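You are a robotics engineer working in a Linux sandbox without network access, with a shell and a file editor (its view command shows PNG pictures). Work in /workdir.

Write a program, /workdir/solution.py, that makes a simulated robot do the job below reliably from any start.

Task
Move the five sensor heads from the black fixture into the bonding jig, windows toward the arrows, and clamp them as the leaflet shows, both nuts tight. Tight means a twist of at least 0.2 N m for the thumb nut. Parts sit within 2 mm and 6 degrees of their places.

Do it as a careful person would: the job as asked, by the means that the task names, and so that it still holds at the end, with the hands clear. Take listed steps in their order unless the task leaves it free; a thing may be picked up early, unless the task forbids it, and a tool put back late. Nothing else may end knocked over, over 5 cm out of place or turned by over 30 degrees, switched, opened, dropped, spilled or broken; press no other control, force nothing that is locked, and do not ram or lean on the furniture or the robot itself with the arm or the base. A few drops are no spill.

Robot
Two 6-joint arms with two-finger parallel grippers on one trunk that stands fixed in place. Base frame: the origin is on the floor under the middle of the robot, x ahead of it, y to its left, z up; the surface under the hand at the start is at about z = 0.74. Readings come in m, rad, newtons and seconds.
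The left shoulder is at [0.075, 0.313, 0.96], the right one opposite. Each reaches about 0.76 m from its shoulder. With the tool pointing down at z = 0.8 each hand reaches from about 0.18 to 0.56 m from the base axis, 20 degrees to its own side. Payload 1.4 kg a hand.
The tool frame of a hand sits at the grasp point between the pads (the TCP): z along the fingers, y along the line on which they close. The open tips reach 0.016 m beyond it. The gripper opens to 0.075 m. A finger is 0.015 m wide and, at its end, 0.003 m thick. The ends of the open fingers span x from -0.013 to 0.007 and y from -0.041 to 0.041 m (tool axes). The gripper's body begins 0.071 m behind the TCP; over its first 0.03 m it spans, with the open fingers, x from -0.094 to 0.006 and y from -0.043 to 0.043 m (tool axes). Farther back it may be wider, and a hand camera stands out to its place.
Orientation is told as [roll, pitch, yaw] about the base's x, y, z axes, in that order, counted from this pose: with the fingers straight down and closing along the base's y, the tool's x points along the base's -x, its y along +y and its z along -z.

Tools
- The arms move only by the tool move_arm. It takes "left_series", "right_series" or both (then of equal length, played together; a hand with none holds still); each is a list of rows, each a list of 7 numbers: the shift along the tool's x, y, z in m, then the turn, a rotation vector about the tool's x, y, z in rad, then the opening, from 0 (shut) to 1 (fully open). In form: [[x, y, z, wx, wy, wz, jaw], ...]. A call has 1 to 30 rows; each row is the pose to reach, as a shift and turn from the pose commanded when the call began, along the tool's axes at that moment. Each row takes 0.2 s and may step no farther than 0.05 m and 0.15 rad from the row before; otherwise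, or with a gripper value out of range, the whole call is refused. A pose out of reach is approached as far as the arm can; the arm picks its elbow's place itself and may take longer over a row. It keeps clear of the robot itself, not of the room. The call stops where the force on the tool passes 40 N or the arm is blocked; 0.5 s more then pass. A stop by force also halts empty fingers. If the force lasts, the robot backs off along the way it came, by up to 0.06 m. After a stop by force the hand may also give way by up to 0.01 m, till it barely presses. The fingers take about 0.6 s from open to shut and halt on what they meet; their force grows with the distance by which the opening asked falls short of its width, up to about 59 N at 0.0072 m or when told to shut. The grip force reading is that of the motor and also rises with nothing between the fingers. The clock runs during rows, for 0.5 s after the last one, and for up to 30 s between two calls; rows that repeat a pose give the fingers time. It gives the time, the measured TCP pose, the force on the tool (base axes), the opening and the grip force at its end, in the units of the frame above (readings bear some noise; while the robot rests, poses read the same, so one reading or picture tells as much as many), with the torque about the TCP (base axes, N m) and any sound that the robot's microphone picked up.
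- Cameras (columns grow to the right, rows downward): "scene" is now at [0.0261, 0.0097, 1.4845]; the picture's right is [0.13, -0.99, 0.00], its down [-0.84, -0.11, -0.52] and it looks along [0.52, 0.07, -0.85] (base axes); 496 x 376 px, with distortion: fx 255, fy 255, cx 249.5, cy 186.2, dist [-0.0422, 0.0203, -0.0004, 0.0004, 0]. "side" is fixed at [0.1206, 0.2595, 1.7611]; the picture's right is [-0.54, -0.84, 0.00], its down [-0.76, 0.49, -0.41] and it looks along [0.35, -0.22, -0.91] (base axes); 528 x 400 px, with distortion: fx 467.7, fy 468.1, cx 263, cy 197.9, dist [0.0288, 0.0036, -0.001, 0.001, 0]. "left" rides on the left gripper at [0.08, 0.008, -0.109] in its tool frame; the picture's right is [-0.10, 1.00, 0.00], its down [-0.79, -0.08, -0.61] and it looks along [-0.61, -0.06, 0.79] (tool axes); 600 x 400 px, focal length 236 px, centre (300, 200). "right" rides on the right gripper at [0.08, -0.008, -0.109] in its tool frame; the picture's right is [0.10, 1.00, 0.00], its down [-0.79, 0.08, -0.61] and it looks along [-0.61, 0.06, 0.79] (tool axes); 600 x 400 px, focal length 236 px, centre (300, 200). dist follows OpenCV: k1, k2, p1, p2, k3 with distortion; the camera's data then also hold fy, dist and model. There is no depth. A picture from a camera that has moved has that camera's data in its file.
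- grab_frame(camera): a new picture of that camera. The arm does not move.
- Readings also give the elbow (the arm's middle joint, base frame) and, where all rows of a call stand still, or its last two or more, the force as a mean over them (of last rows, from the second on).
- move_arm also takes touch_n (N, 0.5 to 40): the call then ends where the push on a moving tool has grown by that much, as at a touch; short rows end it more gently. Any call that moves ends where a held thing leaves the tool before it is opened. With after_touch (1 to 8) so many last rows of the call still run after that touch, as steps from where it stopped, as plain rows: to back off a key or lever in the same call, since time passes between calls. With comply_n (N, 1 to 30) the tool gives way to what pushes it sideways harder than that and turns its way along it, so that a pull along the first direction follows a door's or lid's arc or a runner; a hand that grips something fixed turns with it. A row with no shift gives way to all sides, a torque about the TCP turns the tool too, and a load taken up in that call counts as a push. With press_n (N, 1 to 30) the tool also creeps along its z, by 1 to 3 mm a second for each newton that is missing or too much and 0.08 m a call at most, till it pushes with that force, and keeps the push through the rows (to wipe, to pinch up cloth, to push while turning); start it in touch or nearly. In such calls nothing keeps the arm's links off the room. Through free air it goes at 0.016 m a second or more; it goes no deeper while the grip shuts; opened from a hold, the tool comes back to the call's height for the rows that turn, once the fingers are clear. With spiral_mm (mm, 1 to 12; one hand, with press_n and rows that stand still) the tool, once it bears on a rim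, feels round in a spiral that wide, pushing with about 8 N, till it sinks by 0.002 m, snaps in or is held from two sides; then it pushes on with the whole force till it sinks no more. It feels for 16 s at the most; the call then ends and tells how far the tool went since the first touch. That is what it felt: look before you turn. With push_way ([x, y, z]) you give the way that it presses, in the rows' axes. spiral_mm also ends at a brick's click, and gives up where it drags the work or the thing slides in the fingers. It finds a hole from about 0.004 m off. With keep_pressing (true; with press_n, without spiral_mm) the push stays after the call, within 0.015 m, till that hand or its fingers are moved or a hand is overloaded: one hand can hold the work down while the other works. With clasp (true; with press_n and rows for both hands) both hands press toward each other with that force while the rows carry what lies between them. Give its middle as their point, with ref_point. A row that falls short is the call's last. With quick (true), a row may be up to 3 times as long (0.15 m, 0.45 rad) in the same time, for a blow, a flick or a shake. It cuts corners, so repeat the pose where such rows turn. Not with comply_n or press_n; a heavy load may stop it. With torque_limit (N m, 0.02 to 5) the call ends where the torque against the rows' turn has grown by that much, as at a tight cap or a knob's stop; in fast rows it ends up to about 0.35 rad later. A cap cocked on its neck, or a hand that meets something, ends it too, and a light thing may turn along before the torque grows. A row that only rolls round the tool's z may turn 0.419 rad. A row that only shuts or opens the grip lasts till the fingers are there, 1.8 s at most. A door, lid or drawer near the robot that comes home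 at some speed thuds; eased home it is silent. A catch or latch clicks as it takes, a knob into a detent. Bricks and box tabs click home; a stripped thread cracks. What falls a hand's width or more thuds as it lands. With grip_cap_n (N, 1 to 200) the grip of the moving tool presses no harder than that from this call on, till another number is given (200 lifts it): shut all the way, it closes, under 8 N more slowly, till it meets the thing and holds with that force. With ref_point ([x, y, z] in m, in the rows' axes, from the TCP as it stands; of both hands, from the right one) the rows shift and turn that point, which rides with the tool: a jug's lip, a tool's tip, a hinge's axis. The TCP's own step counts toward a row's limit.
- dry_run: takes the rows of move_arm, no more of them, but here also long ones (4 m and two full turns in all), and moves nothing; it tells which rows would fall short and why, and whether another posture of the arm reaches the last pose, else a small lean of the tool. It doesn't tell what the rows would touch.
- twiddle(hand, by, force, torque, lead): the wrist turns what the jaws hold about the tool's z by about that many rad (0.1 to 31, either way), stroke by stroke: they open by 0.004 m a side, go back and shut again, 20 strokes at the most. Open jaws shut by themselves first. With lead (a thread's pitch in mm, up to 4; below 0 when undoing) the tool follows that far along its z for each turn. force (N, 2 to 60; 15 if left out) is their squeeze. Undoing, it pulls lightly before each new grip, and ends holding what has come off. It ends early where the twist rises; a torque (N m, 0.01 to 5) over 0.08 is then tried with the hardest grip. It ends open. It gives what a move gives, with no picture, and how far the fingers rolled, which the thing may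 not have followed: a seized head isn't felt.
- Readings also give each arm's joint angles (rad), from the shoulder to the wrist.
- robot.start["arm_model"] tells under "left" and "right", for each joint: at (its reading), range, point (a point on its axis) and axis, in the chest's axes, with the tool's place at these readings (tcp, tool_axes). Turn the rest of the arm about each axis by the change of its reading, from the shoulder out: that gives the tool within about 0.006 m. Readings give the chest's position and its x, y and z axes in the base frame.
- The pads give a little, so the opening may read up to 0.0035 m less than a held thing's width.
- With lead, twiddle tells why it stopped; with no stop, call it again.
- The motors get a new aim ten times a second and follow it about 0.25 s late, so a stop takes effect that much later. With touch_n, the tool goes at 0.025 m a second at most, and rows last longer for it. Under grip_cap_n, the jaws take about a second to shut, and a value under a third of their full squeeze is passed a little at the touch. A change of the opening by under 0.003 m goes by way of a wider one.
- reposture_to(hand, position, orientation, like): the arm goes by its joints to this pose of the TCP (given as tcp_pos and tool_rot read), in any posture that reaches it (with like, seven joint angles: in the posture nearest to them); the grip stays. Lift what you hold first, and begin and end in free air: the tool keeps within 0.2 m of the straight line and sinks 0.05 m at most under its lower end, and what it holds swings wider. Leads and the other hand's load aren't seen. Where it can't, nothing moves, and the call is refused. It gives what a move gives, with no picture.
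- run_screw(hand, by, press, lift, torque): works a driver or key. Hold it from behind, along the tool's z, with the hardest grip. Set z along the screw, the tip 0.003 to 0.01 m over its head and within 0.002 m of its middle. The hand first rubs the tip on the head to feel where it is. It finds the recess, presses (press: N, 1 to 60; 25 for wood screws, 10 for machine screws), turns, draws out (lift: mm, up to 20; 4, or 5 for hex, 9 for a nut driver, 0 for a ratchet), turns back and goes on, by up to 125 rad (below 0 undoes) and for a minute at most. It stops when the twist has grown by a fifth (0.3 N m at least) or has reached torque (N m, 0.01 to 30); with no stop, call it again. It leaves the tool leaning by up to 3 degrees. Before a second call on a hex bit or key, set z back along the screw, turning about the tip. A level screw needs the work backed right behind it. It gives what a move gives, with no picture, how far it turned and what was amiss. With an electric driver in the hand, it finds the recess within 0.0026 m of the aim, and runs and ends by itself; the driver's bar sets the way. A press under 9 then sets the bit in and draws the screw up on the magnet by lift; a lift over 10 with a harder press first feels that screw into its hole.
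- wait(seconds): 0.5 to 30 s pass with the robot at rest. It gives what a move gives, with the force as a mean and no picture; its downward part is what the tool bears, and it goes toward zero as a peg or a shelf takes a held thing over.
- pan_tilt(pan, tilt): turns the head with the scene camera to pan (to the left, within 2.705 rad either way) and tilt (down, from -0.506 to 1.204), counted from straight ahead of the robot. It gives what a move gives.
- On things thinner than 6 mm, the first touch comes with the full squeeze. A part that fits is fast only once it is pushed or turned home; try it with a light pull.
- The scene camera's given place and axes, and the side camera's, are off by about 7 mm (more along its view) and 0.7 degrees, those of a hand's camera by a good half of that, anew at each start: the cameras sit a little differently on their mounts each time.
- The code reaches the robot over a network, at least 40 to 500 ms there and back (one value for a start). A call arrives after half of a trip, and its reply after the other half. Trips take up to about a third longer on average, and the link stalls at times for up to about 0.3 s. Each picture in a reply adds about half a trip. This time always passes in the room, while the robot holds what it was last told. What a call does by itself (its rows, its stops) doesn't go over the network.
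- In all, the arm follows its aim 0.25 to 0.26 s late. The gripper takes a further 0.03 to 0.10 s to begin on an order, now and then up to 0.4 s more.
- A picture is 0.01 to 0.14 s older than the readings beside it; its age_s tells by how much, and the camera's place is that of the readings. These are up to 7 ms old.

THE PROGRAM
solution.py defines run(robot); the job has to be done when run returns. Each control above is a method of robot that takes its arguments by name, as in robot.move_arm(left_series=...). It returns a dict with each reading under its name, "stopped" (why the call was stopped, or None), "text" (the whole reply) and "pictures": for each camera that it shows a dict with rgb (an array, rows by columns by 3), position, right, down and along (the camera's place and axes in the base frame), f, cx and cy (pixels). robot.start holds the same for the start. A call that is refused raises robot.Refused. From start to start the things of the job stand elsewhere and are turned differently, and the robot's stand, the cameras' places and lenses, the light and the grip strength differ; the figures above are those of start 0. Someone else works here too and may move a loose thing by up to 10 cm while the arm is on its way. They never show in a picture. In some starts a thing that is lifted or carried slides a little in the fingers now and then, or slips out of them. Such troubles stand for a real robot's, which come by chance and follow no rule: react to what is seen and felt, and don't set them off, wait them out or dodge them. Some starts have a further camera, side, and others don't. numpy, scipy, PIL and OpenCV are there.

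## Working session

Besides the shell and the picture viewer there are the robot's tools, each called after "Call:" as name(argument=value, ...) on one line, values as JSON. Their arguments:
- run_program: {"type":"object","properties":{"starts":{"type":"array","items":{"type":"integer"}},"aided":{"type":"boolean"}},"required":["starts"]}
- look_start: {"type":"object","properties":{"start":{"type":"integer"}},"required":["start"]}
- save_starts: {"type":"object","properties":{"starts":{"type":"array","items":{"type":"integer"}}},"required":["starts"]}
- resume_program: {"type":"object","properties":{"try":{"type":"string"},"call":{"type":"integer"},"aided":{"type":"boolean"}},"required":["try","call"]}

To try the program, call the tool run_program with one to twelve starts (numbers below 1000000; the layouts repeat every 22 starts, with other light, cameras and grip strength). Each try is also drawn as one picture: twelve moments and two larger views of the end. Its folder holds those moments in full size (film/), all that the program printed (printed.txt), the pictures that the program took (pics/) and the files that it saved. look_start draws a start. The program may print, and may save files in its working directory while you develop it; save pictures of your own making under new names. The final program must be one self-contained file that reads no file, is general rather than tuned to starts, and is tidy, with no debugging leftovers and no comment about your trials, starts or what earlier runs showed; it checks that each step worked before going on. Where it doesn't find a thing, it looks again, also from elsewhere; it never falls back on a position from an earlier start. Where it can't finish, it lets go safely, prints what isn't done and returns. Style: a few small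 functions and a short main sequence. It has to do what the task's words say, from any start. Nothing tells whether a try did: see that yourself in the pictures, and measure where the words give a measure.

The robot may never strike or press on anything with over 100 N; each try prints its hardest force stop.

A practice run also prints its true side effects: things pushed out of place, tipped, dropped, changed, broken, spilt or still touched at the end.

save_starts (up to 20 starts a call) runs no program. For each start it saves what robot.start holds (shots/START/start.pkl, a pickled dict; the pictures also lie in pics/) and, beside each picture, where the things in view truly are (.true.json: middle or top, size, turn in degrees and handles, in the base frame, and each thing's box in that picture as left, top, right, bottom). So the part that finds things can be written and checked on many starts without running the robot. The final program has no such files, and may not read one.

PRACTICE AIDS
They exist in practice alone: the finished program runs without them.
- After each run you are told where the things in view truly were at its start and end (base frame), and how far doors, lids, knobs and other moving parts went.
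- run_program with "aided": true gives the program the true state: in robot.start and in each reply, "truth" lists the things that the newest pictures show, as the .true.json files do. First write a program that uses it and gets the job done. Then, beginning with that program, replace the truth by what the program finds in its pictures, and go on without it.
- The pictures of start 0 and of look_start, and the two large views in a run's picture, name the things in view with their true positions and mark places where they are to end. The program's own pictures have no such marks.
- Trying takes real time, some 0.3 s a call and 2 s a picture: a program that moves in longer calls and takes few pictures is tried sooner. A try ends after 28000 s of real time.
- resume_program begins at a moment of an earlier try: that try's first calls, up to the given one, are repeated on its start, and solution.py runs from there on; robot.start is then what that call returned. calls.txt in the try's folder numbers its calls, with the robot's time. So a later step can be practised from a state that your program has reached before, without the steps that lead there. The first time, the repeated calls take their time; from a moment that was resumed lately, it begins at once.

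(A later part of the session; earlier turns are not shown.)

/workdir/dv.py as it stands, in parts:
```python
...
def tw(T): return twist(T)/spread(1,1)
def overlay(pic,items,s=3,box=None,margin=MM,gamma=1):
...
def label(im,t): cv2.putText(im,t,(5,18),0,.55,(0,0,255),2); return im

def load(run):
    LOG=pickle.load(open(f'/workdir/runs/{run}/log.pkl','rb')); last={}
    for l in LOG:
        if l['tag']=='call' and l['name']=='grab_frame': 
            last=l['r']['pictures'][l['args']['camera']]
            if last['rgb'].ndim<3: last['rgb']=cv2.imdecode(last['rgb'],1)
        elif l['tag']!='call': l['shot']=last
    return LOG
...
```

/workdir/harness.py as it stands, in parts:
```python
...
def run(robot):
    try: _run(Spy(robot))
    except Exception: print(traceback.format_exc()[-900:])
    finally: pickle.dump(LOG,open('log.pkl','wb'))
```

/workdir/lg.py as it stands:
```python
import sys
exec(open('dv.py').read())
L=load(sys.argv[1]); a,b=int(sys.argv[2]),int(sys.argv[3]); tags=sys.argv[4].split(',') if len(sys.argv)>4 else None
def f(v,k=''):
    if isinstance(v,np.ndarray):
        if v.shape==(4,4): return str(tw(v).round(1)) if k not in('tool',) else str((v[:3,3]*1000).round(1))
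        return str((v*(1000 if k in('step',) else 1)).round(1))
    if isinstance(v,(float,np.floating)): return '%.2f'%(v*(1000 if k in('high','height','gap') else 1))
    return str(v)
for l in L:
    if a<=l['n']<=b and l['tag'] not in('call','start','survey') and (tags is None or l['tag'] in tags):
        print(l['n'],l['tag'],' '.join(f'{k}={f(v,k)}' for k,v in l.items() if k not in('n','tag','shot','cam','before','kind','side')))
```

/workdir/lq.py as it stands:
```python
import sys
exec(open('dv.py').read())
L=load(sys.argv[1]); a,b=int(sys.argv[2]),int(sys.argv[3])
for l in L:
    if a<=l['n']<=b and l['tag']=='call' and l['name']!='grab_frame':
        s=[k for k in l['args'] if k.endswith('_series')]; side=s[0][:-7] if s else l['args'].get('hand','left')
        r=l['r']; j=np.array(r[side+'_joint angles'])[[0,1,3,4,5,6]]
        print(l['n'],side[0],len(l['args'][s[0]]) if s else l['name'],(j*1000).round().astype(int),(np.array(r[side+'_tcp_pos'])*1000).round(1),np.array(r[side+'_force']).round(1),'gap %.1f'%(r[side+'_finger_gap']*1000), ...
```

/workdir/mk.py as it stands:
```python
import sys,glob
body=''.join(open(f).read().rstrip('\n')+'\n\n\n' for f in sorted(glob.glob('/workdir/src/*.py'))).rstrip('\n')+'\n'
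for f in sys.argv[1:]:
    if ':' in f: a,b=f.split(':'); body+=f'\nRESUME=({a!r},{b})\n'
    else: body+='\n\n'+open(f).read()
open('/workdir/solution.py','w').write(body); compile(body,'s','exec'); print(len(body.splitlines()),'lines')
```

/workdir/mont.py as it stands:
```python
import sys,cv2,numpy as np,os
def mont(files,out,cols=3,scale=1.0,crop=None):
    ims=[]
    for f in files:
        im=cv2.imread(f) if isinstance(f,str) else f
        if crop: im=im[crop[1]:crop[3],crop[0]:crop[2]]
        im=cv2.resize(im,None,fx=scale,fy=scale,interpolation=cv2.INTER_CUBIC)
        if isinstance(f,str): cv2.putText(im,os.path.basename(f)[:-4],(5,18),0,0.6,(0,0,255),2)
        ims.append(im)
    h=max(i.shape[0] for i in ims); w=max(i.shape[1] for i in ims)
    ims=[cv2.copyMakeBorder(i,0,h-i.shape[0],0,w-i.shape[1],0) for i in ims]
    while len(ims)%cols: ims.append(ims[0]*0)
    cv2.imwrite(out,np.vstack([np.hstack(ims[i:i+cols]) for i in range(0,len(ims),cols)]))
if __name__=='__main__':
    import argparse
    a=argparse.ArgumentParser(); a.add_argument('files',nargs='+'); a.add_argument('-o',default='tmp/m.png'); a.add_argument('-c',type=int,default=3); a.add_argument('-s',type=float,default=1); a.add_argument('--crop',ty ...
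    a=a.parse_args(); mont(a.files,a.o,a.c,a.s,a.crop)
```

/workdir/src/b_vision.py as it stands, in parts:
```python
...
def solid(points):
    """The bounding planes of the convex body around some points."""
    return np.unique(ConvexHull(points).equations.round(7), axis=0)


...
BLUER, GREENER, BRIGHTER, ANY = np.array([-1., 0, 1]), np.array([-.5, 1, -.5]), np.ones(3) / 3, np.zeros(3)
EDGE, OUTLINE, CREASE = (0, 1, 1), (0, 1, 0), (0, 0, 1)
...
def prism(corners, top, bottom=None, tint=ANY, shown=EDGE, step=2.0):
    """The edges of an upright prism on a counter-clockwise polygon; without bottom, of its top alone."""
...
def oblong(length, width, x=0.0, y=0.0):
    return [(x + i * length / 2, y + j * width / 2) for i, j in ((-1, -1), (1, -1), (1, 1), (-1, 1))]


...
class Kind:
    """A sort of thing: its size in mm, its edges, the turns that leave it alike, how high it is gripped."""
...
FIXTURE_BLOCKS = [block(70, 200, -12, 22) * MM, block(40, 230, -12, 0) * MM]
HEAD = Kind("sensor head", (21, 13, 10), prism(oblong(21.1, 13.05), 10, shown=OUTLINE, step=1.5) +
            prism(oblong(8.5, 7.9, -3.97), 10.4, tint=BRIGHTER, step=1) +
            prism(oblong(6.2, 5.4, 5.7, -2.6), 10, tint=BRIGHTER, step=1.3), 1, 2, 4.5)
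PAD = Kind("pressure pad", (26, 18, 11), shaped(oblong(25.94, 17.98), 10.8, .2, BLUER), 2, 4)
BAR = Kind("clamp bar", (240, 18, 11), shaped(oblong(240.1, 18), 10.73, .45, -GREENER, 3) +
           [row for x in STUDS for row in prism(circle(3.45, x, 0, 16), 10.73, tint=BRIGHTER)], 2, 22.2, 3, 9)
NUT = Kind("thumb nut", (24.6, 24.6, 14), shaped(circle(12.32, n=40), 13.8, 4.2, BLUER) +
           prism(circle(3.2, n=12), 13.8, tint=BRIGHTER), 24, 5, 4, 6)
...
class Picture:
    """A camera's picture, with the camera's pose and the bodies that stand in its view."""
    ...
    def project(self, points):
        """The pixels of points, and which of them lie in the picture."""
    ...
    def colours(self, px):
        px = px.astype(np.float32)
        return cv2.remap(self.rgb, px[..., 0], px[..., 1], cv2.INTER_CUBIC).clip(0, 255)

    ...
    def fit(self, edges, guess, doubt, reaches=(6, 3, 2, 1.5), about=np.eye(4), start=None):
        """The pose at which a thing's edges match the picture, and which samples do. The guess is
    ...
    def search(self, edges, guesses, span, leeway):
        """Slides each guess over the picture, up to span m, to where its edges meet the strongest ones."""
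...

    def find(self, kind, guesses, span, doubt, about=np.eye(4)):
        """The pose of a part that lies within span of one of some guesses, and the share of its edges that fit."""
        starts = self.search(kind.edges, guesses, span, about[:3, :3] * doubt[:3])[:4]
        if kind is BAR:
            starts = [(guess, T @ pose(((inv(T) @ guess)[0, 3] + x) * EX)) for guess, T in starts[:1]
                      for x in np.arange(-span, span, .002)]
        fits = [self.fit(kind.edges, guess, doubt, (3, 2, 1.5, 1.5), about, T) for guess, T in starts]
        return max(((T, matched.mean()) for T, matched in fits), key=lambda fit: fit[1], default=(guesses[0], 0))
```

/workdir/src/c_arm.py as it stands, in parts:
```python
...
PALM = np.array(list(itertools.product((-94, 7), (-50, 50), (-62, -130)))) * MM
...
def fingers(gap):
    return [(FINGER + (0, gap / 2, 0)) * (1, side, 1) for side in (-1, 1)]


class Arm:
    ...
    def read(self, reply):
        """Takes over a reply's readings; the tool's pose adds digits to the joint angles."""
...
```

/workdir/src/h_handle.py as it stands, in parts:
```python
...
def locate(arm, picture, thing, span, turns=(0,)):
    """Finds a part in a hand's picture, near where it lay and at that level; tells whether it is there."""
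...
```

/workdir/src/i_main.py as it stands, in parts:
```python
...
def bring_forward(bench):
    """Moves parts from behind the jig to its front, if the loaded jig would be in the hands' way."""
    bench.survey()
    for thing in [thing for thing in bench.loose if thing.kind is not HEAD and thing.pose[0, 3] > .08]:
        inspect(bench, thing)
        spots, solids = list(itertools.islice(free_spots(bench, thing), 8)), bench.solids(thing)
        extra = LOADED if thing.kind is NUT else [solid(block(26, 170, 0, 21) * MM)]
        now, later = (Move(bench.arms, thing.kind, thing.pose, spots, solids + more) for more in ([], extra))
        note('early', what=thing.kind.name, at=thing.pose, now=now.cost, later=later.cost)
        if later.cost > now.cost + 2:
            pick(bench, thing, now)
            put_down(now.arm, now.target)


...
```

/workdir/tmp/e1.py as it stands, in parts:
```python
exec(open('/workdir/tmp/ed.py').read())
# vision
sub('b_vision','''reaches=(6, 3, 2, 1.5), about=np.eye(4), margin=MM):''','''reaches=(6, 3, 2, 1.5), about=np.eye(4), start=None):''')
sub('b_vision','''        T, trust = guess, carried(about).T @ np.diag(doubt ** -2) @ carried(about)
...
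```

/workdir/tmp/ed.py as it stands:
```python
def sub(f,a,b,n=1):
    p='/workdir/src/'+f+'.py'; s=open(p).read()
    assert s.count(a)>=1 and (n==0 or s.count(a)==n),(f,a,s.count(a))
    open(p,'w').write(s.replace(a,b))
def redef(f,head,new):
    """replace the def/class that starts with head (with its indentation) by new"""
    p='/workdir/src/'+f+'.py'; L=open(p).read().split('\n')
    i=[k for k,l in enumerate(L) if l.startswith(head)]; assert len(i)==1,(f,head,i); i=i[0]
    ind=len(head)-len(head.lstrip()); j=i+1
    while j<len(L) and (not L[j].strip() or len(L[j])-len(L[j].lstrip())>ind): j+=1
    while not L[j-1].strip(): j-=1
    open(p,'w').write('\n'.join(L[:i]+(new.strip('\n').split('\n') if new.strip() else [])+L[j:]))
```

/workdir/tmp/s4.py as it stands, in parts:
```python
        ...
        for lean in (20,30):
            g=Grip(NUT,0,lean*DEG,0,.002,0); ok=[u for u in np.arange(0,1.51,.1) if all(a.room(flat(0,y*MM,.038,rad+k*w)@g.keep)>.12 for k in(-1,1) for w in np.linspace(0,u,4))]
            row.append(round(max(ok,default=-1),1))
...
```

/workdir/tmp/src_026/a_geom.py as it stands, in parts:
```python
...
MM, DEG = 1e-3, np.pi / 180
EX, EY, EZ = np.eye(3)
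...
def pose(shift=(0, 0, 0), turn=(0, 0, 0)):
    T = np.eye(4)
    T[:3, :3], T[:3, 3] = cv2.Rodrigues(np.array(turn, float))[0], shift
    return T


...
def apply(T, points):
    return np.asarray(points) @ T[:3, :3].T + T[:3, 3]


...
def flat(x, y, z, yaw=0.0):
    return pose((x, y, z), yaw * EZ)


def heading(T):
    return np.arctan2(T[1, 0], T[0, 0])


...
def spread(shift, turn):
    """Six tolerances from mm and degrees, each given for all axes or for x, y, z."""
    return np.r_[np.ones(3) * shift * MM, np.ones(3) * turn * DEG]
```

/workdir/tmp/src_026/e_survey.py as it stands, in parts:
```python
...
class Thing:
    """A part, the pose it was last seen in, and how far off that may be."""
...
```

```bash
cd /workdir && sed -i 's/@g.keep)>.12/@g.keep).min()>.12/' tmp/s4.py && python3 tmp/s4.py | cut -c1-330; cat > tmp/t_loc.py <<'E'
exec(open('dv.py').read())
K={k.name:k for k in(HEAD,PAD,NUT,BAR)}
class A: pass
for run,ns in(('026_start15',[1275,1277,1280,1283,1294,1296,1299,1302]),('026_start1',[40,42,45,47,74,77,79,81,94,96,98,101,103]),('026_start0',[295,297])):
    L=load(run); prev=None
    for n in ns:
        lk=[l for l in L if l['n']==n and l['tag']=='look'][-1]; l=[l for l in L if l['n']==n and l['tag']=='locate'][0]
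        p=Picture(lk['shot'],lk['cam'],[solid(apply(lk['tool'],q)) for q in(*fingers(lk['gap']),PALM)])
        a=A(); a.fixed=lk['fixed']; a.fix=np.eye(4); t=Thing(K[l['kind']],l['before']); R={}
        note=lambda tag,**k:R.update(k)
        ok=locate(a,p,t,.012 if n>300 or n<200 else .004,t.kind.headings if lk['gap']>.07 and n!=295 else (0,))
        print(n,lk['fixed'],'old',tw(l['T'])[[0,1,2,5]],'%.2f'%l['share'],'new',tw(R['T'])[[0,1,2,5]],'%.2f'%R['share'])
E
python3 tmp/t_loc.py
```

```text
0 0.48:1.5/1.5 0.48:1.5/1.5 | bar(125,263) 6 l l20 r-16 y0 a0 h3 | nut(138,33) 4 l l45 r0 y0 a2 h4 -> 5 l l45 r0 y0 a2 h4
1 0.53:1.2/1.3 0.53:1.2/1.3 | pad(154,-29) 20 r l50 r16 y90 a-5 h6 -> NONE | bar(98,38) 10 l l35 r16 y0 a-72 h3
2 0.53:1.1/1.3 0.45:1.5/1.5 | pad(135,-107) 5 r l45 r0 y90 a0 h3
3 0.48:1.5/1.5 0.48:1.5/1.5 | pad(186,-162) 5 r l45 r0 y0 a0 h3 | ead(29,174) 12 r l50 r-16 y270 a0 h5 | bar(93,-35) 5 l l35 r8 y0 a-72 h3
4 0.51:1.5/1.5 0.44:1.5/1.5 | pad(194,-348) 6 r l45 r-8 y0 a0 h3
5 0.50:1.5/1.5 0.46:1.5/1.5 | 
6 0.50:1.5/1.5 0.46:1.5/1.5 | 
7 0.46:1.5/1.5 0.50:1.5/1.5 | 
8 0.53:1.2/1.3 0.53:1.2/1.3 | pad(157,-119) 7 r l50 r8 y0 a0 h3 | bar(82,134) 8 l l25 r16 y0 a0 h3 | nut(161,-217) 6 r l45 r0 y0 a2 h4
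9 0.50:1.5/1.5 0.46:1.5/1.5 | 
10 0.46:1.5/1.5 0.50:1.5/1.5 | 
11 0.50:1.5/1.5 0.46:1.5/1.5 | bar(141,-61) 11 l l35 r16 y0 a-72 h3
12 0.50:1.5/1.5 0.46:1.5/1.5 | bar(131,-32) 9 l l30 r16 y0 a-72 h3
13 0.53:1.1/1.3 0.45:1.5/1.5 | bar(117,112) 5 l l30 r-8 y0 a0 h3
14 0.50:1.5/1.5 0.46:1.5/1.5 | bar(141,57) 7 l l35 r8 y0 a-72 h3
15 0.55:0.6/1.1 0.51:1.5/1.5 | nut(108,-36) 6 l l50 r0 y0 a2 h4 -> 8 l l50 r8 y0 a2 h4 | nut(157,-314) 5 r l45 r0 y0 a2 h4
16 0.48:1.5/1.5 0.48:1.5/1.5 | pad(164,-13) 9 r l45 r0 y90 a-5 h3 -> 13 r l45 r8 y90 a-5 h6
17 0.50:1.5/1.5 0.46:1.5/1.5 | bar(110,92) 6 l l20 r16 y0 a0 h3
18 0.48:1.5/1.5 0.48:1.5/1.5 | bar(133,95) 10 r l50 r-8 y0 a-72 h3
19 0.48:1.5/1.5 0.48:1.5/1.5 | bar(139,-109) 8 r l30 r-16 y0 a-36 h3
20 0.50:1.5/1.5 0.46:1.5/1.5 | 
21 0.50:1.5/1.5 0.46:1.5/1.5 | bar(107,52) 6 l l25 r16 y0 a0 h3 | nut(221,-239) 7 r l50 r0 y0 a2 h4
1275 True old [106.98 -35.85 -12.   179.62] 0.96 new [106.98 -35.86 -12.   178.66] 0.95
1277 False old [105.82 -35.05 -12.   -17.94] 0.66 new [106.91 -34.89 -11.87 -11.03] 0.72
1280 False old [110.2  -35.91 -12.   -21.24] 0.78 new [108.15 -35.42 -11.42 -19.92] 0.67
1283 False old [110.39 -34.61 -12.   -17.46] 0.66 new [109.34 -34.28 -11.65 -16.31] 0.71
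1294 False old [106.42 -35.94 -12.   -19.85] 0.73 new [106.96 -36.15 -12.24 -16.16] 0.80
1296 False old [104.31 -34.75 -12.   -16.91] 0.65 new [106.23 -35.55 -12.6  -17.07] 0.70
1299 False old [109.72 -36.98 -12.   -17.69] 0.71 new [108.93 -36.71 -11.69 -18.52] 0.71
1302 False old [109.09 -37.35 -12.   -21.81] 0.65 new [108.72 -37.23 -11.83 -19.69] 0.66
40 True old [153.96 -29.7  -12.   -79.69] 1.00 new [153.94 -29.63 -12.02 -79.19] 1.00
42 False old [158.37 -28.7  -12.   -80.19] 0.87 new [157.24 -29.01 -11.66 -80.37] 0.89
45 False old [159.33 -26.86 -12.   -79.23] 0.64 new [155.98 -28.32 -10.79 -81.34] 1.00
47 False old [156.67 -29.24 -11.99 -81.3 ] 0.72 new [155.41 -29.53 -11.75 -79.82] 0.82
74 False old [155.22  26.5  -12.   -82.73] 0.92 new [153.97  26.48 -11.51 -83.32] 0.90
77 False old [158.13  27.5  -11.99 -81.66] 0.78 new [156.13  27.37 -11.22 -82.34] 0.84
79 False old [158.28  27.83 -11.99 -82.1 ] 0.61 new [155.39  27.32 -10.79 -82.97] 0.93
81 False old [156.59  27.75 -11.99 -84.  ] 0.67 new [155.01  27.7  -11.75 -83.35] 0.64
94 True old [155.77  22.92 -12.   -87.04] 0.99 new [155.77  22.94 -12.   -87.1 ] 0.98
96 False old [156.55  22.47 -12.   -87.96] 0.86 new [155.53  22.55 -11.64 -87.86] 0.89
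98 False old [161.29  22.9  -12.   -86.01] 0.64 new [157.31  22.73 -10.64 -86.28] 0.82
101 False old [161.02  22.98 -12.   -85.99] 0.66 new [157.22  22.61 -10.56 -87.44] 0.84
103 False old [156.85  23.51 -12.   -86.67] 0.93 new [157.15  23.52 -12.07 -86.62] 0.91
295 True old [  -8.15    0.47    3.85 -179.15] 0.81 new [-0.32  0.48  3.84 -0.35] 0.75
297 True old [-0.45  0.31  3.85  2.36] 0.88 new [  -8.34    0.1     3.85 -179.7 ] 0.76
```

```bash
cd /workdir && sed -i 's/if later.cost > now.cost + 2:/if later.cost > now.cost + .5:/' src/i_main.py && cat > tmp/hd4.py <<'E'
exec(open('dv.py').read())
D=pickle.load(open('tmp/heads2.pkl','rb'))
win=prism(oblong(8.5, 7.9, -3.97), 10.4, tint=BRIGHTER, step=1.0); lab=prism(oblong(6.2,5.4,5.7,-2.6),10,tint=BRIGHTER,step=1.3)
M={'now':HEAD.edges,'full':np.array(prism(oblong(21.1,13.05),10,2.5,step=1.5)+win+lab),'fullnolab':np.array(prism(oblong(21.1,13.05),10,2.5,step=1.5)+win),'top':np.array(prism(oblong(21.1,13.05),10,step=1.5)+win+lab)}
W=pose((-3.97*MM,0,0)); doubt=spread(np.array([1,1,.1]),np.array([.05,.05,10])); res={k:[] for k in [*M,'dots','text']}
gx,gy=np.meshgrid(np.arange(3.2,8.3,.5),np.arange(-4.6,-.5,.5))
for d in D:
    p=Picture(d['shot'],d['cam'],[solid(apply(d['tool'],q)) for q in(*fingers(d['gap']),PALM)])
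    T=d['T'] if d['n']!=295 else d['T']@W@flat(0,0,0,np.pi)@inv(W)
    C=[p.fit(HEAD.edges,T@W@flat(0,0,0,k*np.pi/2)@inv(W),doubt,(3,2,1.5,1.5))[0] for k in range(4)]
    for k,E in M.items():
        s=[p.fit(E,c,doubt*.01,(1.5,))[1].mean() for c in C]; res[k].append(s[0]-max(s[1:]))
    def col(c,X): return np.log(p.colours(p.project(apply(c,np.array(X,float)*MM))[0])+12)
    s=[-(col(c,[[(4.3,3.3,10),(8,3.3,10)]]).mean(1)-col(c,[[(6.1,3.3,10),(2,3.3,10),(6.1,5.5,10),(4,1,10),(8,1,10)]]).mean(1))[0]@BLUER for c in C]; res['dots'].append(s[0]-max(s[1:]))
    s=[(col(c,np.dstack([gx,gy,0*gx+10]))@BRIGHTER) for c in C]; s=[np.abs(np.diff(a,2,axis=1)).mean()+np.abs(np.diff(a,2,axis=0)).mean() for a in s]; res['text'].append(s[0]-max(s[1:]))
jig=np.array([abs(d['T'][2,3]-.004)<.006 for d in D])
for k,v in res.items(): v=np.array(v); print(k,'jig',np.sort(v[jig]),'else',np.sort(v[~jig])[:8])
E
python3 tmp/hd4.py
```

```text
now jig [-0.01  0.01  0.03  0.03  0.03  0.04  0.04  0.05  0.06  0.07  0.09  0.1   0.13  0.13  0.18  0.18] else [-0.03  0.01  0.06  0.06  0.06  0.06  0.07  0.07]
full jig [-0.07 -0.02  0.01  0.02  0.02  0.02  0.02  0.02  0.05  0.06  0.07  0.1   0.11  0.12  0.16  0.19] else [-0.03  0.07  0.1   0.11  0.13  0.13  0.15  0.15]
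fullnolab jig [-0.1  -0.05 -0.04 -0.02  0.01  0.02  0.02  0.03  0.03  0.05  0.06  0.06  0.07  0.08  0.11  0.16] else [-0.07  0.06  0.11  0.11  0.13  0.15  0.15  0.16]
top jig [0.07 0.08 0.08 0.09 0.09 0.09 0.1  0.1  0.1  0.1  0.11 0.12 0.14 0.16 0.19 0.21] else [-0.07  0.08  0.1   0.11  0.12  0.13  0.13  0.14]
dots jig [0.06 0.06 0.06 0.07 0.07 0.07 0.08 0.08 0.08 0.09 0.09 0.1  0.1  0.11 0.12 0.12] else [-0.1   0.01  0.01  0.02  0.02  0.02  0.02  0.02]
text jig [0.02 0.03 0.03 0.05 0.05 0.06 0.06 0.07 0.08 0.09 0.1  0.1  0.11 0.12 0.16 0.18] else [-0.13 -0.11 -0.09 -0.09 -0.09 -0.09 -0.08 -0.08]
```

```bash
cd /workdir && cat >> tmp/hd4.py <<'E'
o=np.argsort(res['top'])[:4]; ims=[]
for i in o:
    d=D[i]; p=Picture(d['shot'],d['cam']); ims.append(label(overlay(p,[(HEAD.edges,d['T'])],7,(50,40),gamma=.8),d['run']+' %d %.2f'%(d['n'],res['top'][i])))
mont(ims,'tmp/a.png',4)
E
python3 tmp/hd4.py >/dev/null
```

```text
(no output)
```

View /workdir/tmp/a.png

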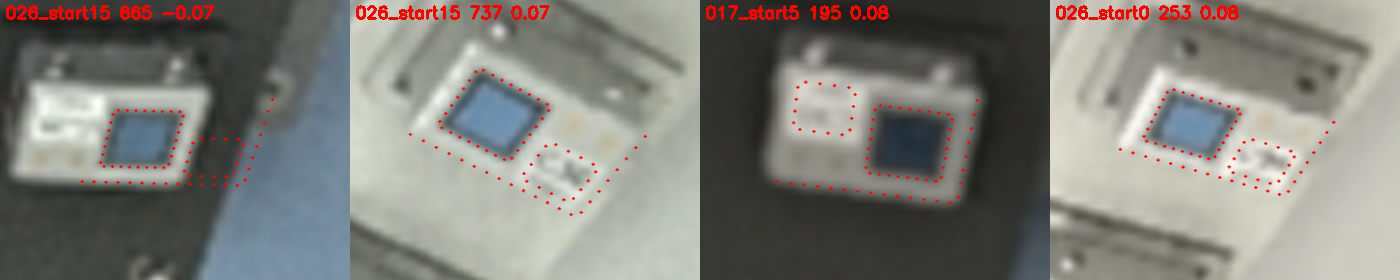

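```bash
cd /workdir && cat > tmp/e2.py <<'E'
exec(open('/workdir/tmp/ed.py').read())
redef('b_vision','    def find(','''
    def find(self, kind, guesses, span, doubt, about=np.eye(4)):
        """The pose of a part that lies within span of one of some guesses, and the share of its edges that fit."""
        starts = self.search(kind.edges, guesses, span, about[:3, :3] * doubt[:3])[:8]
        if kind is BAR:
            starts = [(guess, T @ pose(((inv(T) @ guess)[0, 3] + x) * EX)) for guess, T in starts[:1]
                      for x in np.arange(-span, span, .002)]
        fits = [self.fit(kind.edges, guess, doubt, (3, 2, 1.5, 1.5), about, T) for guess, T in starts]
        if kind is HEAD:
            fits = sorted(fits, key=lambda fit: self.fit(HEAD_TOP, fit[0], doubt / 100, (1.5,))[1].mean())[-1:]
        return max(((T, matched.mean()) for T, matched in fits), key=lambda fit: fit[1], default=(guesses[0], 0))
''')
sub('b_vision','''HEAD = Kind("sensor head", (21, 13, 10), prism(oblong(21.1, 13.05), 10, shown=OUTLINE, step=1.5) +
            prism(oblong(8.5, 7.9, -3.97), 10.4, tint=BRIGHTER, step=1) +
            prism(oblong(6.2, 5.4, 5.7, -2.6), 10, tint=BRIGHTER, step=1.3), 1, 2, 4.5)''',
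'''WINDOW = prism(oblong(8.5, 7.9, -3.97), 10.4, tint=BRIGHTER, step=1)
LABEL = prism(oblong(6.2, 5.4, 5.7, -2.6), 10, tint=BRIGHTER, step=1.3)
HEAD_TOP = np.array(prism(oblong(21.1, 13.05), 10, step=1.5) + WINDOW + LABEL)
HEAD = Kind("sensor head", (21, 13, 10), prism(oblong(21.1, 13.05), 10, shown=OUTLINE, step=1.5) + WINDOW + LABEL, 1, 2, 4.2)''')
E
python3 tmp/e2.py && cat > tmp/hd5.py <<'E'
exec(open('dv.py').read())
D=pickle.load(open('tmp/heads2.pkl','rb')); W=pose((-3.97*MM,0,0)); rng=np.random.default_rng(1); bad=0; t0=time.time()
class A: fixed=True; fix=np.eye(4)
for d in D:
    p=Picture(d['shot'],d['cam'],[solid(apply(d['tool'],q)) for q in(*fingers(d['gap']),PALM)])
    T=d['T']
    if abs(heading(T))>3 and T[2,3]<.01 and T[2,3]>0 or (T[2,3]>.02 and heading(T)>1): T=T@W@flat(0,0,0,np.pi)@inv(W)
    t=Thing(HEAD,flat(*(T[:3,3]+np.r_[rng.normal(0,.004,2),0]),rng.uniform(0,6)))
    ok=locate(A(),p,t,.016,HEAD.headings); e=tw(inv(T)@t.pose)
    if not ok or norm(e[:2])>1: print(d['run'],d['n'],ok,e)
print(len(D),(time.time()-t0)/len(D))
E
python3 tmp/hd5.py; python3 mk.py harness.py
```

```text
026_start0 295 True [-3.49  3.85 -0.    0.   -0.   85.28]
81 0.7054930792914497
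1330 lines
```

Call:
run_program(starts=[0,1,3,5,12,15], aided=true)

```text
start 0: the program ran to its end; ended at 1961 s after 962 calls; force stops 0; side effects: none; picture: runs/029_start0/film.png
truly, at the start (base frame, m): sensor head middle [0.52, 0.363, 0.779], turned -90.0 degrees; pressure pad middle [0.369, -0.23, 0.745], turned -71.0 degrees; sensor head middle [0.52, 0.324, 0.779], turned -90.0 degrees; pressure pad middle [0.394, -0.082, 0.745], turned 91.0 degrees; sensor head middle [0.52, 0.285, 0.779], turned -90.0 degrees; pressure pad middle [0.405, 0.021, 0.745], turned -106.0 degrees; sensor head middle [0.52, 0.246, 0.779], turned -90.0 degrees; pressure pad middle [0.658, -0.19, 0.745], turned 4.0 degrees; sensor head middle [0.52, 0.207, 0.779], turned -90.0 degrees; pressure pad middle [0.402, -0.14, 0.745], turned -145.0 degrees; clamp bar middle [0.625, 0.264, 0.745], turned 75.0 degrees; thumb nut middle [0.638, 0.033, 0.747], turned 29.0 degrees; thumb nut middle [0.406, -0.027, 0.747], turned -137.0 degrees; kitting tray middle [0.505, -0.305, 0.744], turned -90.0 degrees
truly, at the end (base frame, m): sensor head middle [0.5, 0.072, 0.761], turned 0.0 degrees; pressure pad middle [0.5, 0.036, 0.767], turned 0.0 degrees; sensor head middle [0.5, 0.036, 0.761], turned 0.0 degrees; pressure pad middle [0.5, -0.072, 0.767], turned 0.0 degrees; sensor head middle [0.5, 0.0, 0.761], turned 0.0 degrees; pressure pad middle [0.5, -0.036, 0.767], turned -179.0 degrees; sensor head middle [0.5, -0.036, 0.761], turned 0.0 degrees; pressure pad middle [0.5, 0.072, 0.767], turned 0.0 degrees; sensor head middle [0.5, -0.072, 0.761], turned 0.0 degrees; pressure pad middle [0.5, 0.0, 0.767], turned -179.0 degrees; clamp bar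 middle [0.499, 0.001, 0.779], turned -90.0 degrees; thumb nut middle [0.5, 0.108, 0.791], turned -35.0 degrees; thumb nut middle [0.5, -0.108, 0.791], turned 180.0 degrees
TROUBLE 216 the fingers did not shut on the sensor head
TROUBLE 822 the thumb nut is not to be seen on its stud
DONE

start 1: the program ran to its end; ended at 1998 s after 1070 calls; force stops 0; side effects: none; picture: runs/029_start1/film.png
truly, at the start (base frame, m): sensor head middle [0.57, 0.363, 0.779], turned -90.0 degrees; pressure pad middle [0.44, 0.002, 0.745], turned -19.0 degrees; sensor head middle [0.57, 0.324, 0.779], turned -90.0 degrees; pressure pad middle [0.704, -0.029, 0.745], turned -81.0 degrees; sensor head middle [0.57, 0.285, 0.779], turned -90.0 degrees; pressure pad middle [0.461, -0.247, 0.745], turned 63.0 degrees; sensor head middle [0.57, 0.246, 0.779], turned -90.0 degrees; pressure pad middle [0.545, -0.223, 0.749], turned 83.0 degrees; sensor head middle [0.57, 0.207, 0.779], turned -90.0 degrees; pressure pad middle [0.56, -0.366, 0.749], turned -46.0 degrees; clamp bar middle [0.648, 0.038, 0.745], turned -85.0 degrees; thumb nut middle [0.661, -0.126, 0.747], turned 128.0 degrees; thumb nut middle [0.384, -0.114, 0.747], turned -159.0 degrees; kitting tray middle [0.575, -0.321, 0.744], turned -92.0 degrees
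truly, at the end (base frame, m): sensor head middle [0.55, 0.072, 0.761], turned 0.0 degrees; pressure pad middle [0.55, -0.072, 0.767], turned 0.0 degrees; sensor head middle [0.55, 0.036, 0.761], turned 0.0 degrees; pressure pad middle [0.551, -0.054, 0.765], turned 0.0 degrees; sensor head middle [0.55, 0.0, 0.761], turned 0.0 degrees; pressure pad middle [0.55, 0.036, 0.767], turned 0.0 degrees; sensor head middle [0.55, -0.035, 0.762], turned 0.0 degrees; pressure pad middle [0.55, 0.0, 0.767], turned 0.0 degrees; sensor head middle [0.55, -0.072, 0.761], turned 0.0 degrees; pressure pad middle [0.55, 0.072, 0.767], turned 0.0 degrees; clamp bar middle [0.551, 0.001, 0.779], turned -90.0 degrees; thumb nut middle [0.55, 0.108, 0.792], turned -166.0 degrees; thumb nut middle [0.55, -0.108, 0.791], turned -176.0 degrees
TROUBLE 495 the pressure pad is not where it was
TROUBLE 870 the right arm stopped: out of reach
TROUBLE 999 the thumb nut does not come down tight on the bar
TROUBLE 1046 the thumb nut is not where it was
DONE

start 3: the program ran to its end; ended at 402 s after 158 calls; force stops 0; side effects: none; picture: runs/029_start3/film.png
truly, at the start (base frame, m): sensor head middle [0.52, 0.363, 0.779], turned -90.0 degrees; pressure pad middle [0.376, -0.001, 0.745], turned 119.0 degrees; sensor head middle [0.52, 0.324, 0.779], turned -90.0 degrees; pressure pad middle [0.686, -0.162, 0.745], turned -143.0 degrees; sensor head middle [0.52, 0.285, 0.779], turned -90.0 degrees; pressure pad middle [0.319, -0.207, 0.745], turned 70.0 degrees; sensor head middle [0.52, 0.246, 0.779], turned -90.0 degrees; pressure pad middle [0.644, -0.191, 0.745], turned -83.0 degrees; sensor head middle [0.529, 0.174, 0.757], turned -177.0 degrees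; pressure pad middle [0.348, -0.116, 0.745], turned 149.0 degrees; clamp bar middle [0.593, -0.035, 0.745], turned -83.0 degrees; thumb nut middle [0.452, -0.261, 0.751], turned 59.0 degrees; thumb nut middle [0.526, -0.461, 0.747], turned -22.0 degrees; kitting tray middle [0.505, -0.305, 0.744], turned -90.0 degrees; leaflet middle [0.734, 0.104, 0.873], turned -91.0 degrees
truly, at the end (base frame, m): sensor head middle [0.52, 0.363, 0.779], turned -90.0 degrees; pressure pad middle [0.376, -0.001, 0.745], turned 119.0 degrees; sensor head middle [0.52, 0.324, 0.779], turned -90.0 degrees; pressure pad middle [0.686, -0.162, 0.745], turned -143.0 degrees; sensor head middle [0.52, 0.285, 0.779], turned -90.0 degrees; sensor head middle [0.52, 0.246, 0.779], turned -90.0 degrees; pressure pad middle [0.644, -0.191, 0.745], turned -83.0 degrees; sensor head middle [0.529, 0.174, 0.757], turned -177.0 degrees; pressure pad middle [0.348, -0.116, 0.745], turned 149.0 degrees; clamp bar middle [0.593, -0.035, 0.745], turned -83.0 degrees; thumb nut middle [0.452, -0.261, 0.751], turned 59.0 degrees; thumb nut middle [0.526, -0.461, 0.747], turned -22.0 degrees; leaflet middle [0.734, 0.104, 0.873], turned -91.0 degrees
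TROUBLE 61 the sensor head is not where it was
TROUBLE 75 the sensor head is not where it was
TROUBLE 99 the sensor head is not where it was
TROUBLE 122 the sensor head is not where it was
TROUBLE 140 the sensor head is not where it was
TROUBLE 158 the sensor head is not where it was
Traceback (most recent call last):
  File "solution.py", line 1328, in run
    try: _run(Spy(robot))
         ~~~~^^^^^^^^^^^^
  File "solution.py", line 1285, in run
    persist(bench, load, kind, seat)
    ~~~~~~~^^^^^^^^^^^^^^^^^^^^^^^^^
  File "solution.py", line 1270, in persist
    step(bench, *args)
    ~~~~^^^^^^^^^^^^^^
  File "solution.py", line 1248, in load
    pick(bench, thing, move)
    ~~~~^^^^^^^^^^^^^^^^^^^^
  File "solution.py", line 1049, in pick
    come_beside(bench, arm, thing, grip)
    ~~~~~~~~~~~^^^^^^^^^^^^^^^^^^^^^^^^^
  File "solution.py", line 1038, in come_beside
    high = -aim()[0][2, 3] + arm.tool[2, 3]
            ~~~^^
  File "solution.py", line 1027, in aim
    raise Trouble(f"the {kind.name} is not where it was")
<run_path>.Trouble: the sensor head is not where it was

start 5: the program ran to its end; ended at 1424 s after 821 calls; force stops 0; side effects: none; picture: runs/029_start5/film.png
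truly, at the start (base frame, m): sensor head middle [0.52, 0.413, 0.779], turned -90.0 degrees; pressure pad middle [0.59, -0.431, 0.745], turned 108.0 degrees; sensor head middle [0.52, 0.374, 0.779], turned -90.0 degrees; pressure pad middle [0.404, 0.148, 0.745], turned 165.0 degrees; sensor head middle [0.52, 0.335, 0.779], turned -90.0 degrees; pressure pad middle [0.276, -0.274, 0.745], turned -132.0 degrees; sensor head middle [0.52, 0.296, 0.779], turned -90.0 degrees; pressure pad middle [0.385, -0.034, 0.745], turned -1.0 degrees; sensor head middle [0.52, 0.257, 0.779], turned -90.0 degrees; pressure pad middle [0.357, -0.348, 0.745], turned 132.0 degrees; clamp bar middle [0.623, 0.184, 0.745], turned -64.0 degrees; thumb nut middle [0.636, -0.109, 0.747], turned 93.0 degrees; thumb nut middle [0.564, -0.213, 0.751], turned -51.0 degrees; kitting tray middle [0.505, -0.255, 0.744], turned -90.0 degrees
truly, at the end (base frame, m): sensor head middle [0.5, 0.122, 0.761], turned 0.0 degrees; pressure pad middle [0.5, 0.123, 0.767], turned -180.0 degrees; sensor head middle [0.5, 0.086, 0.761], turned 0.0 degrees; pressure pad middle [0.5, 0.014, 0.767], turned -179.0 degrees; sensor head middle [0.5, 0.05, 0.761], turned 0.0 degrees; pressure pad middle [0.5, 0.086, 0.767], turned 180.0 degrees; sensor head middle [0.5, 0.014, 0.761], turned 0.0 degrees; pressure pad middle [0.5, -0.022, 0.767], turned 0.0 degrees; pressure pad middle [0.5, 0.05, 0.767], turned 180.0 degrees; clamp bar middle [0.499, 0.05, 0.779], turned -90.0 degrees; thumb nut middle [0.5, 0.158, 0.797], turned 150.0 degrees; thumb nut middle [0.5, -0.058, 0.791], turned -68.0 degrees; leaflet middle [0.805, -0.009, 0.873], turned -88.0 degrees; kitting tray middle [0.505, -0.255, 0.744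], turned -90.0 degrees
TROUBLE 806 the thumb nut is not where it was
TROUBLE 809 the thumb nut is not where it was
TROUBLE 812 the thumb nut is not where it was
TROUBLE 815 the thumb nut is not where it was
TROUBLE 818 the thumb nut is not where it was
TROUBLE 821 the thumb nut is not where it was
Traceback (most recent call last):
  File "solution.py", line 1328, in run
    try: _run(Spy(robot))
         ~~~~^^^^^^^^^^^^
  File "solution.py", line 1287, in run
    persist(bench, tighten, nut)
    ~~~~~~~^^^^^^^^^^^^^^^^^^^^^
  File "solution.py", line 1270, in persist
    step(bench, *args)
    ~~~~^^^^^^^^^^^^^^
  File "solution.py", line 1183, in tighten
    come_beside(bench, arm, nut, grip)
    ~~~~~~~~~~~^^^^^^^^^^^^^^^^^^^^^^^
  File "solution.py", line 1036, in come_beside
    goal = line_up(arm, aim, spread(np.array([1.2, 1, 1.2]), np.array([3, 4, 2.5])), rise)
  File "solution.py", line 1007, in line_up
    goal, about = aim()
                  ~~~^^
  File "solution.py", line 1027, in aim
    raise Trouble(f"the {kind.name} is not where it was")
<run_path>.Trouble: the thumb nut is not where it was

start 12: the program ran to its end; ended at 1825 s after 1003 calls; force stops 1, the hardest at 40 N; side effects: none; picture: runs/029_start12/film.png
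truly, at the start (base frame, m): sensor head middle [0.52, 0.413, 0.779], turned -90.0 degrees; pressure pad middle [0.361, 0.028, 0.745], turned 15.0 degrees; sensor head middle [0.52, 0.374, 0.779], turned -90.0 degrees; pressure pad middle [0.582, -0.062, 0.745], turned -137.0 degrees; sensor head middle [0.52, 0.335, 0.779], turned -90.0 degrees; pressure pad middle [0.575, -0.346, 0.749], turned -150.0 degrees; sensor head middle [0.52, 0.296, 0.779], turned -90.0 degrees; pressure pad middle [0.673, -0.153, 0.745], turned -138.0 degrees; sensor head middle [0.52, 0.257, 0.779], turned -90.0 degrees; pressure pad middle [0.365, -0.083, 0.745], turned 21.0 degrees; clamp bar middle [0.631, 0.018, 0.745], turned -87.0 degrees; thumb nut middle [0.304, -0.155, 0.747], turned 136.0 degrees; thumb nut middle [0.463, -0.437, 0.747], turned -81.0 degrees; kitting tray middle [0.526, -0.263, 0.744], turned -90.0 degrees
truly, at the end (base frame, m): sensor head middle [0.5, 0.122, 0.762], turned 3.0 degrees; pressure pad middle [0.464, -0.022, 0.757], turned -180.0 degrees; sensor head middle [0.491, 0.07, 0.762], turned 1.0 degrees; pressure pad middle [0.489, 0.03, 0.765], turned 179.0 degrees; sensor head middle [0.466, 0.047, 0.758], turned 176.0 degrees; pressure pad middle [0.463, 0.122, 0.757], turned 0.0 degrees; sensor head middle [0.5, 0.014, 0.761], turned 0.0 degrees; pressure pad middle [0.48, 0.058, 0.765], turned 180.0 degrees; sensor head middle [0.523, -0.021, 0.76], turned 2.0 degrees; pressure pad middle [0.461, 0.013, 0.757], turned 178.0 degrees; clamp bar middle [0.501, 0.05, 0.779], turned -90.0 degrees; thumb nut middle [0.5, -0.058, 0.796], turned 145.0 degrees; thumb nut middle [0.5, 0.158, 0.797], turned 11.0 degrees; kitting tray middle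 [0.526, -0.263, 0.744], turned -90.0 degrees; leaflet middle [0.799, 0.118, 0.873], turned -94.0 degrees
TROUBLE 401 the right arm stopped: stopped in row 2 (right hand): the force on the tool passed its lim
TROUBLE 571 the left arm stopped: stopped in row 7 (left hand): the held thing left the tool; the comm
MISPLACED 617 clamp bar [ 2.29 -1.   -0.67]
TROUBLE 952 the thumb nut is not to be seen on its stud
TROUBLE 964 the thumb nut is not to be seen on its stud
TROUBLE 973 the thumb nut is not where it was
TROUBLE 983 the thumb nut is not where it was
TROUBLE 994 the thumb nut is not where it was
TROUBLE 1003 the thumb nut is not to be seen on its stud
Traceback (most recent call last):
  File "solution.py", line 1328, in run
    try: _run(Spy(robot))
         ~~~~^^^^^^^^^^^^
  File "solution.py", line 1287, in run
    persist(bench, tighten, nut)
    ~~~~~~~^^^^^^^^^^^^^^^^^^^^^
  File "solution.py", line 1270, in persist
    step(bench, *args)
    ~~~~^^^^^^^^^^^^^^
  File "solution.py", line 1184, in tighten
    follow_nut(bench, arm, nut, stud)
    ~~~~~~~~~~^^^^^^^^^^^^^^^^^^^^^^^
  File "solution.py", line 1160, in follow_nut
    raise Trouble("the thumb nut is not to be seen on its stud")
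<run_path>.Trouble: the thumb nut is not to be seen on its stud

start 15: the program ran to its end; ended at 1716 s after 1302 calls; force stops 0; side effects: bond pad is still touched; picture: runs/029_start15/film.png
truly, at the start (base frame, m): sensor head middle [0.57, 0.413, 0.779], turned -90.0 degrees; pressure pad middle [0.44, -0.444, 0.745], turned 139.0 degrees; sensor head middle [0.57, 0.374, 0.779], turned -90.0 degrees; pressure pad middle [0.549, -0.364, 0.749], turned 7.0 degrees; sensor head middle [0.57, 0.335, 0.779], turned -90.0 degrees; pressure pad middle [0.416, -0.26, 0.745], turned 54.0 degrees; sensor head middle [0.57, 0.296, 0.779], turned -90.0 degrees; pressure pad middle [0.402, -0.117, 0.745], turned 119.0 degrees; sensor head middle [0.57, 0.257, 0.779], turned -90.0 degrees; pressure pad middle [0.413, -0.01, 0.745], turned -166.0 degrees; clamp bar middle [0.428, 0.233, 0.745], turned 55.0 degrees; thumb nut middle [0.658, 0.014, 0.747], turned 16.0 degrees; thumb nut middle [0.707, -0.264, 0.747], turned 114.0 degrees; kitting tray middle [0.555, -0.255, 0.744], turned -90.0 degrees
truly, at the end (base frame, m): sensor head middle [0.55, 0.122, 0.761], turned 0.0 degrees; pressure pad middle [0.44, -0.444, 0.745], turned 139.0 degrees; sensor head middle [0.55, 0.086, 0.761], turned 0.0 degrees; pressure pad middle [0.546, 0.051, 0.782], turned -180.0 degrees; sensor head middle [0.565, 0.069, 0.761], turned -1.0 degrees; pressure pad middle [0.562, 0.037, 0.763], turned -2.0 degrees; sensor head middle [0.55, 0.014, 0.761], turned 0.0 degrees; pressure pad middle [0.55, 0.015, 0.767], turned -180.0 degrees; sensor head middle [0.55, -0.022, 0.761], turned 0.0 degrees; pressure pad middle [0.55, -0.022, 0.767],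 turned 179.0 degrees; clamp bar middle [0.428, 0.233, 0.745], turned 55.0 degrees; thumb nut middle [0.365, 0.011, 0.747], turned -1.0 degrees; thumb nut middle [0.707, -0.264, 0.747], turned 114.0 degrees; leaflet middle [0.836, -0.003, 0.873], turned -87.0 degrees; kitting tray middle [0.555, -0.255, 0.744], turned -90.0 degrees
TROUBLE 450 the fingers do not come down beside the pressure pad
TROUBLE 600 the pressure pad does not go into its seat
TROUBLE 705 the pressure pad is not to be seen on the jig
TROUBLE 951 the pressure pad does not go into its seat
TROUBLE 1137 the pressure pad does not go into its seat
TROUBLE 1302 the pressure pad does not go into its seat
Traceback (most recent call last):
  File "solution.py", line 1328, in run
    try: _run(Spy(robot))
         ~~~~^^^^^^^^^^^^
  File "solution.py", line 1285, in run
    persist(bench, load, kind, seat)
    ~~~~~~~^^^^^^^^^^^^^^^^^^^^^^^^^
  File "solution.py", line 1270, in persist
    step(bench, *args)
    ~~~~^^^^^^^^^^^^^^
  File "solution.py", line 1253, in load
    insert(bench, move.arm, flat(*.7 * sum(below, np.zeros(2)), 0) @ move.target)
    ~~~~~~^^^^^^^^^^^^^^^^^^^^^^^^^^^^^^^^^^^^^^^^^^^^^^^^^^^^^^^^^^^^^^^^^^^^^^^
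  File "solution.py", line 1124, in insert
    raise Trouble(f"the {kind.name} does not go into its seat")
<run_path>.Trouble: the pressure pad does not go into its seat
```

```bash
cd /workdir; sed -i 's/    except Exception: print(traceback.format_exc()\[-900:\])/    except Trouble as t: print("GAVE UP",t)\n    except Exception: print(traceback.format_exc()[-700:])/' harness.py; python3 lg.py 029_start12 370 625 plan,early,skip,depth,held,gauge,contact,seated | cut -c1-170; python3 lq.py 029_start12 396 404 | cut -c1-170;  python3 lq.py 029_start12 556 575 | cut -c1-170
```

```text
376 contact high=0.07 miss=[-0.7 -0.3  0.1  0.2  0.9  0.1] aim=(0, 0)
382 seated what=pressure pad miss=[-0.1 -0.3 -0. ] turn=0.18
388 plan what=pressure pad at=[ 175.3 -202.6  -12.     0.     0.    42.5] arm=right grip=y0 l40 r-8 a0 to=[-100.  -40.  -12.    0.    0.    0.] cost=4.52
395 depth high=-1.48 miss=[-1.7 -0.  -0.6  0.  -1.1  0.6]
396 held miss=[-0.6  0.6  0.   0.1 -0.9  0.6] fixed=False
412 plan what=pressure pad at=[ -99.3  -36.7  -12.     0.     0.  -178.6] arm=left grip=y0 l20 r0 a0 to=[ 0.  36.   9.8  0.   0.   0. ] cost=0.11
419 depth high=-0.00 miss=[ 0.9 -1.  -0.3 -1.  -1.3  0.6]
420 held miss=[ 0.8 -0.4 -0.4 -1.1 -1.3  0.6] fixed=True
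428 gauge high=-1.05 miss=[ 1.2 -0.  -0.8 -0.4  1.9  0.1]
447 contact high=4.32 miss=[ 0.9  0.   4.3 -0.1  2.   0.1] aim=(0, 0)
457 contact high=4.25 miss=[0.3 0.2 4.3 0.4 2.  0. ] aim=(0, 0)
484 contact high=0.41 miss=[-1.4  0.9  0.4  0.9  1.4  0. ] aim=(-0.7, 0)
490 seated what=pressure pad miss=[ 0.1  0.5 -0.3] turn=-0.37
495 plan what=pressure pad at=[  75.  -393.7   -8.    -0.     0.  -150.6] arm=right grip=y0 l20 r0 a0 to=[-130.  -40.  -12.    0.    0.    0.] cost=0.14
502 depth high=0.94 miss=[ 0.5 -0.1  0.8 -1.1 -0.9  0.2]
503 held miss=[ 1.4 -0.4  1.1 -1.1 -0.8  0.3] fixed=True
515 plan what=pressure pad at=[-131.   -37.6  -12.     0.     0.     1.5] arm=left grip=y0 l20 r0 a0 to=[ 0.  72.   9.8  0.   0.   0. ] cost=0.11
521 depth high=-0.66 miss=[ 0.9 -1.2 -1.  -0.8 -0.9  0.2]
522 held miss=[ 1.  -0.4 -1.1 -0.9 -0.9  0.3] fixed=True
532 gauge high=-0.33 miss=[ 0.2 -0.2 -0.   1.   2.1  0. ]
544 contact high=0.14 miss=[-0.6  0.3  0.1  1.   2.5  0. ] aim=(0, 0)
550 seated what=pressure pad miss=[ 0.   0.4 -0.1] turn=0.90
556 plan what=clamp bar at=[131.  -32.9 -12.    0.   -0.   92.8] arm=left grip=y0 l45 r16 a-72 to=[-160.  -80.  -12.    0.    0.  -70.] cost=15.68
567 depth high=-0.66 miss=[-1.8  1.2  1.5  0.6  1.6  0. ]
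568 held miss=[-1.2  0.3  1.3  0.5  2.5  0.1] fixed=False
578 plan what=clamp bar at=[-76.2 -80.3 -12.   -0.   -0.  142.6] arm=left grip=y0 l25 r0 a-36 to=[  0.    0.   20.8  -0.   -0.  -90. ] cost=1.35
597 depth high=0.05 miss=[ 1.7  0.3 -0.8 -0.8  0.7  0. ]
598 held miss=[ 1.9  0.6 -0.9 -0.8  0.7  0.1] fixed=False
611 contact high=-1.76 miss=[-0.1 -0.2 -1.8  0.3  1.  -0.3] aim=(0, 0)
617 seated what=clamp bar miss=[ 2.3 -1.  -0.7] turn=0.96
620 plan what=clamp bar at=[  2.3  -1.   20.1   0.    0.  -89. ] arm=left grip=y0 l25 r0 a-36 to=[  0.    0.   20.8  -0.   -0.  -90. ] cost=1.56
396 r 5 [ 201 1227  887  375 1335 -489] [ 668.2 -157.2  759.6] [-4.6 -0.7  0.6] gap 17.5 
397 r 6 [ 201 1197  888  375 1335 -489] [ 673.7 -155.6  777.4] [ 5.6  1.4 -2.2] gap 17.2 
398 r 13 [ 682  630 1648  229 1857  361] [475.4  -4.4 844.2] [ 4.7  3.8 -1.5] gap 17.2 
399 r 12 [ 860  689 1876   65 2042  744] [396.4  16.6 769.8] [0.2 0.2 2. ] gap 17.2 
400 r 9 [ 860  714 1874   65 2042  742] [393.7  12.9 759.6] [-3.5 -4.4  7.1] gap 17.2 
401 r 5 [ 860  721 1874   63 2044  742] [393.2  11.7 756.6] [-1.7 -1.   3.6] gap 31.6 stopped in row 2 (right hand): the force on the tool passed its limit 
402 r 21 [ 782  569 2159 -291 1560   19] [368.9  10.5 770.1] [-0.1  1.6  1.9] gap 31.2 
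403 r 9 [ 784  606 2159 -291 1560   21] [363.2   6.1 755.8] [-3.3 -4.1  6.6] gap 31.2 
404 r 5 [ 785  604 2159 -291 1557   21] [362.8   7.1 756.5] [ 0.2 -1.4  0. ] gap 27.3 
557 l 21 [  232  1374   583   784   967 -1210] [635.3 101.7 753.2] [1.  0.2 1.9] gap 31.6 
559 l 5 [  230  1365   546   799   967 -1208] [643.2 101.1 769.4] [ 8.1 -2.1 -1.5] gap 31.6 
560 l 2 [  230  1372   536   792   937 -1222] [644.7  95.9 771.9] [ 3.8 -0.8  0.9] gap 31.6 
561 l 2 [  230  1363   555   773   929 -1222] [645.   94.8 771.9] [ 0.7 -1.2  0.8] gap 31.6 
563 l 2 [  230  1375   532   777   925 -1216] [647.   93.8 772.2] [2.7 0.1 0.3] gap 31.6 
564 l 2 [  230  1368   552   763   925 -1216] [647.2  93.8 771.5] [ 0.6 -0.4  0.2] gap 31.6 
566 l 8 [  229  1407   562   759   923 -1216] [637.1  96.4 745.1] [-2.8 -0.3  4.3] gap 31.6 
568 l 5 [  225  1417   545   764   908 -1216] [638.2  95.7 745.5] [ 2.  -0.4  3. ] gap 17.9 
569 l 6 [  225  1412   536   775   915 -1216] [639.3  96.7 749.5] [ 9.8 -2.3 -4.4] gap 17.2 
570 l 16 [ 442  522 1923   35 1175 -702] [473.1  62.6 831. ] [ 7.9  0.2 -1.6] gap 17.5 
571 l 15 [ 590  265 2344 -143 1199 -487] [355.   52.8 825.2] [-2.2  0.4  1.9] gap 9.0 stopped in row 7 (left hand): the held thing left the tool; the comman
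572 l 16 [-250  155 1944  742 1597 -199] [378.8 394.6 906.8] [-6.3 -1.6 -1.4] gap 9.0 
573 l 15 [-958  225 1656 1323 1628   17] [209.4 527.5 962.5] [-1.3 -2.5 -1.7] gap 9.0 
574 l reposture_to [-1075   213  1669  1281  1593   -52] [186.7 547.6 961. ] [1.  2.  1.1] gap 9.0 
```

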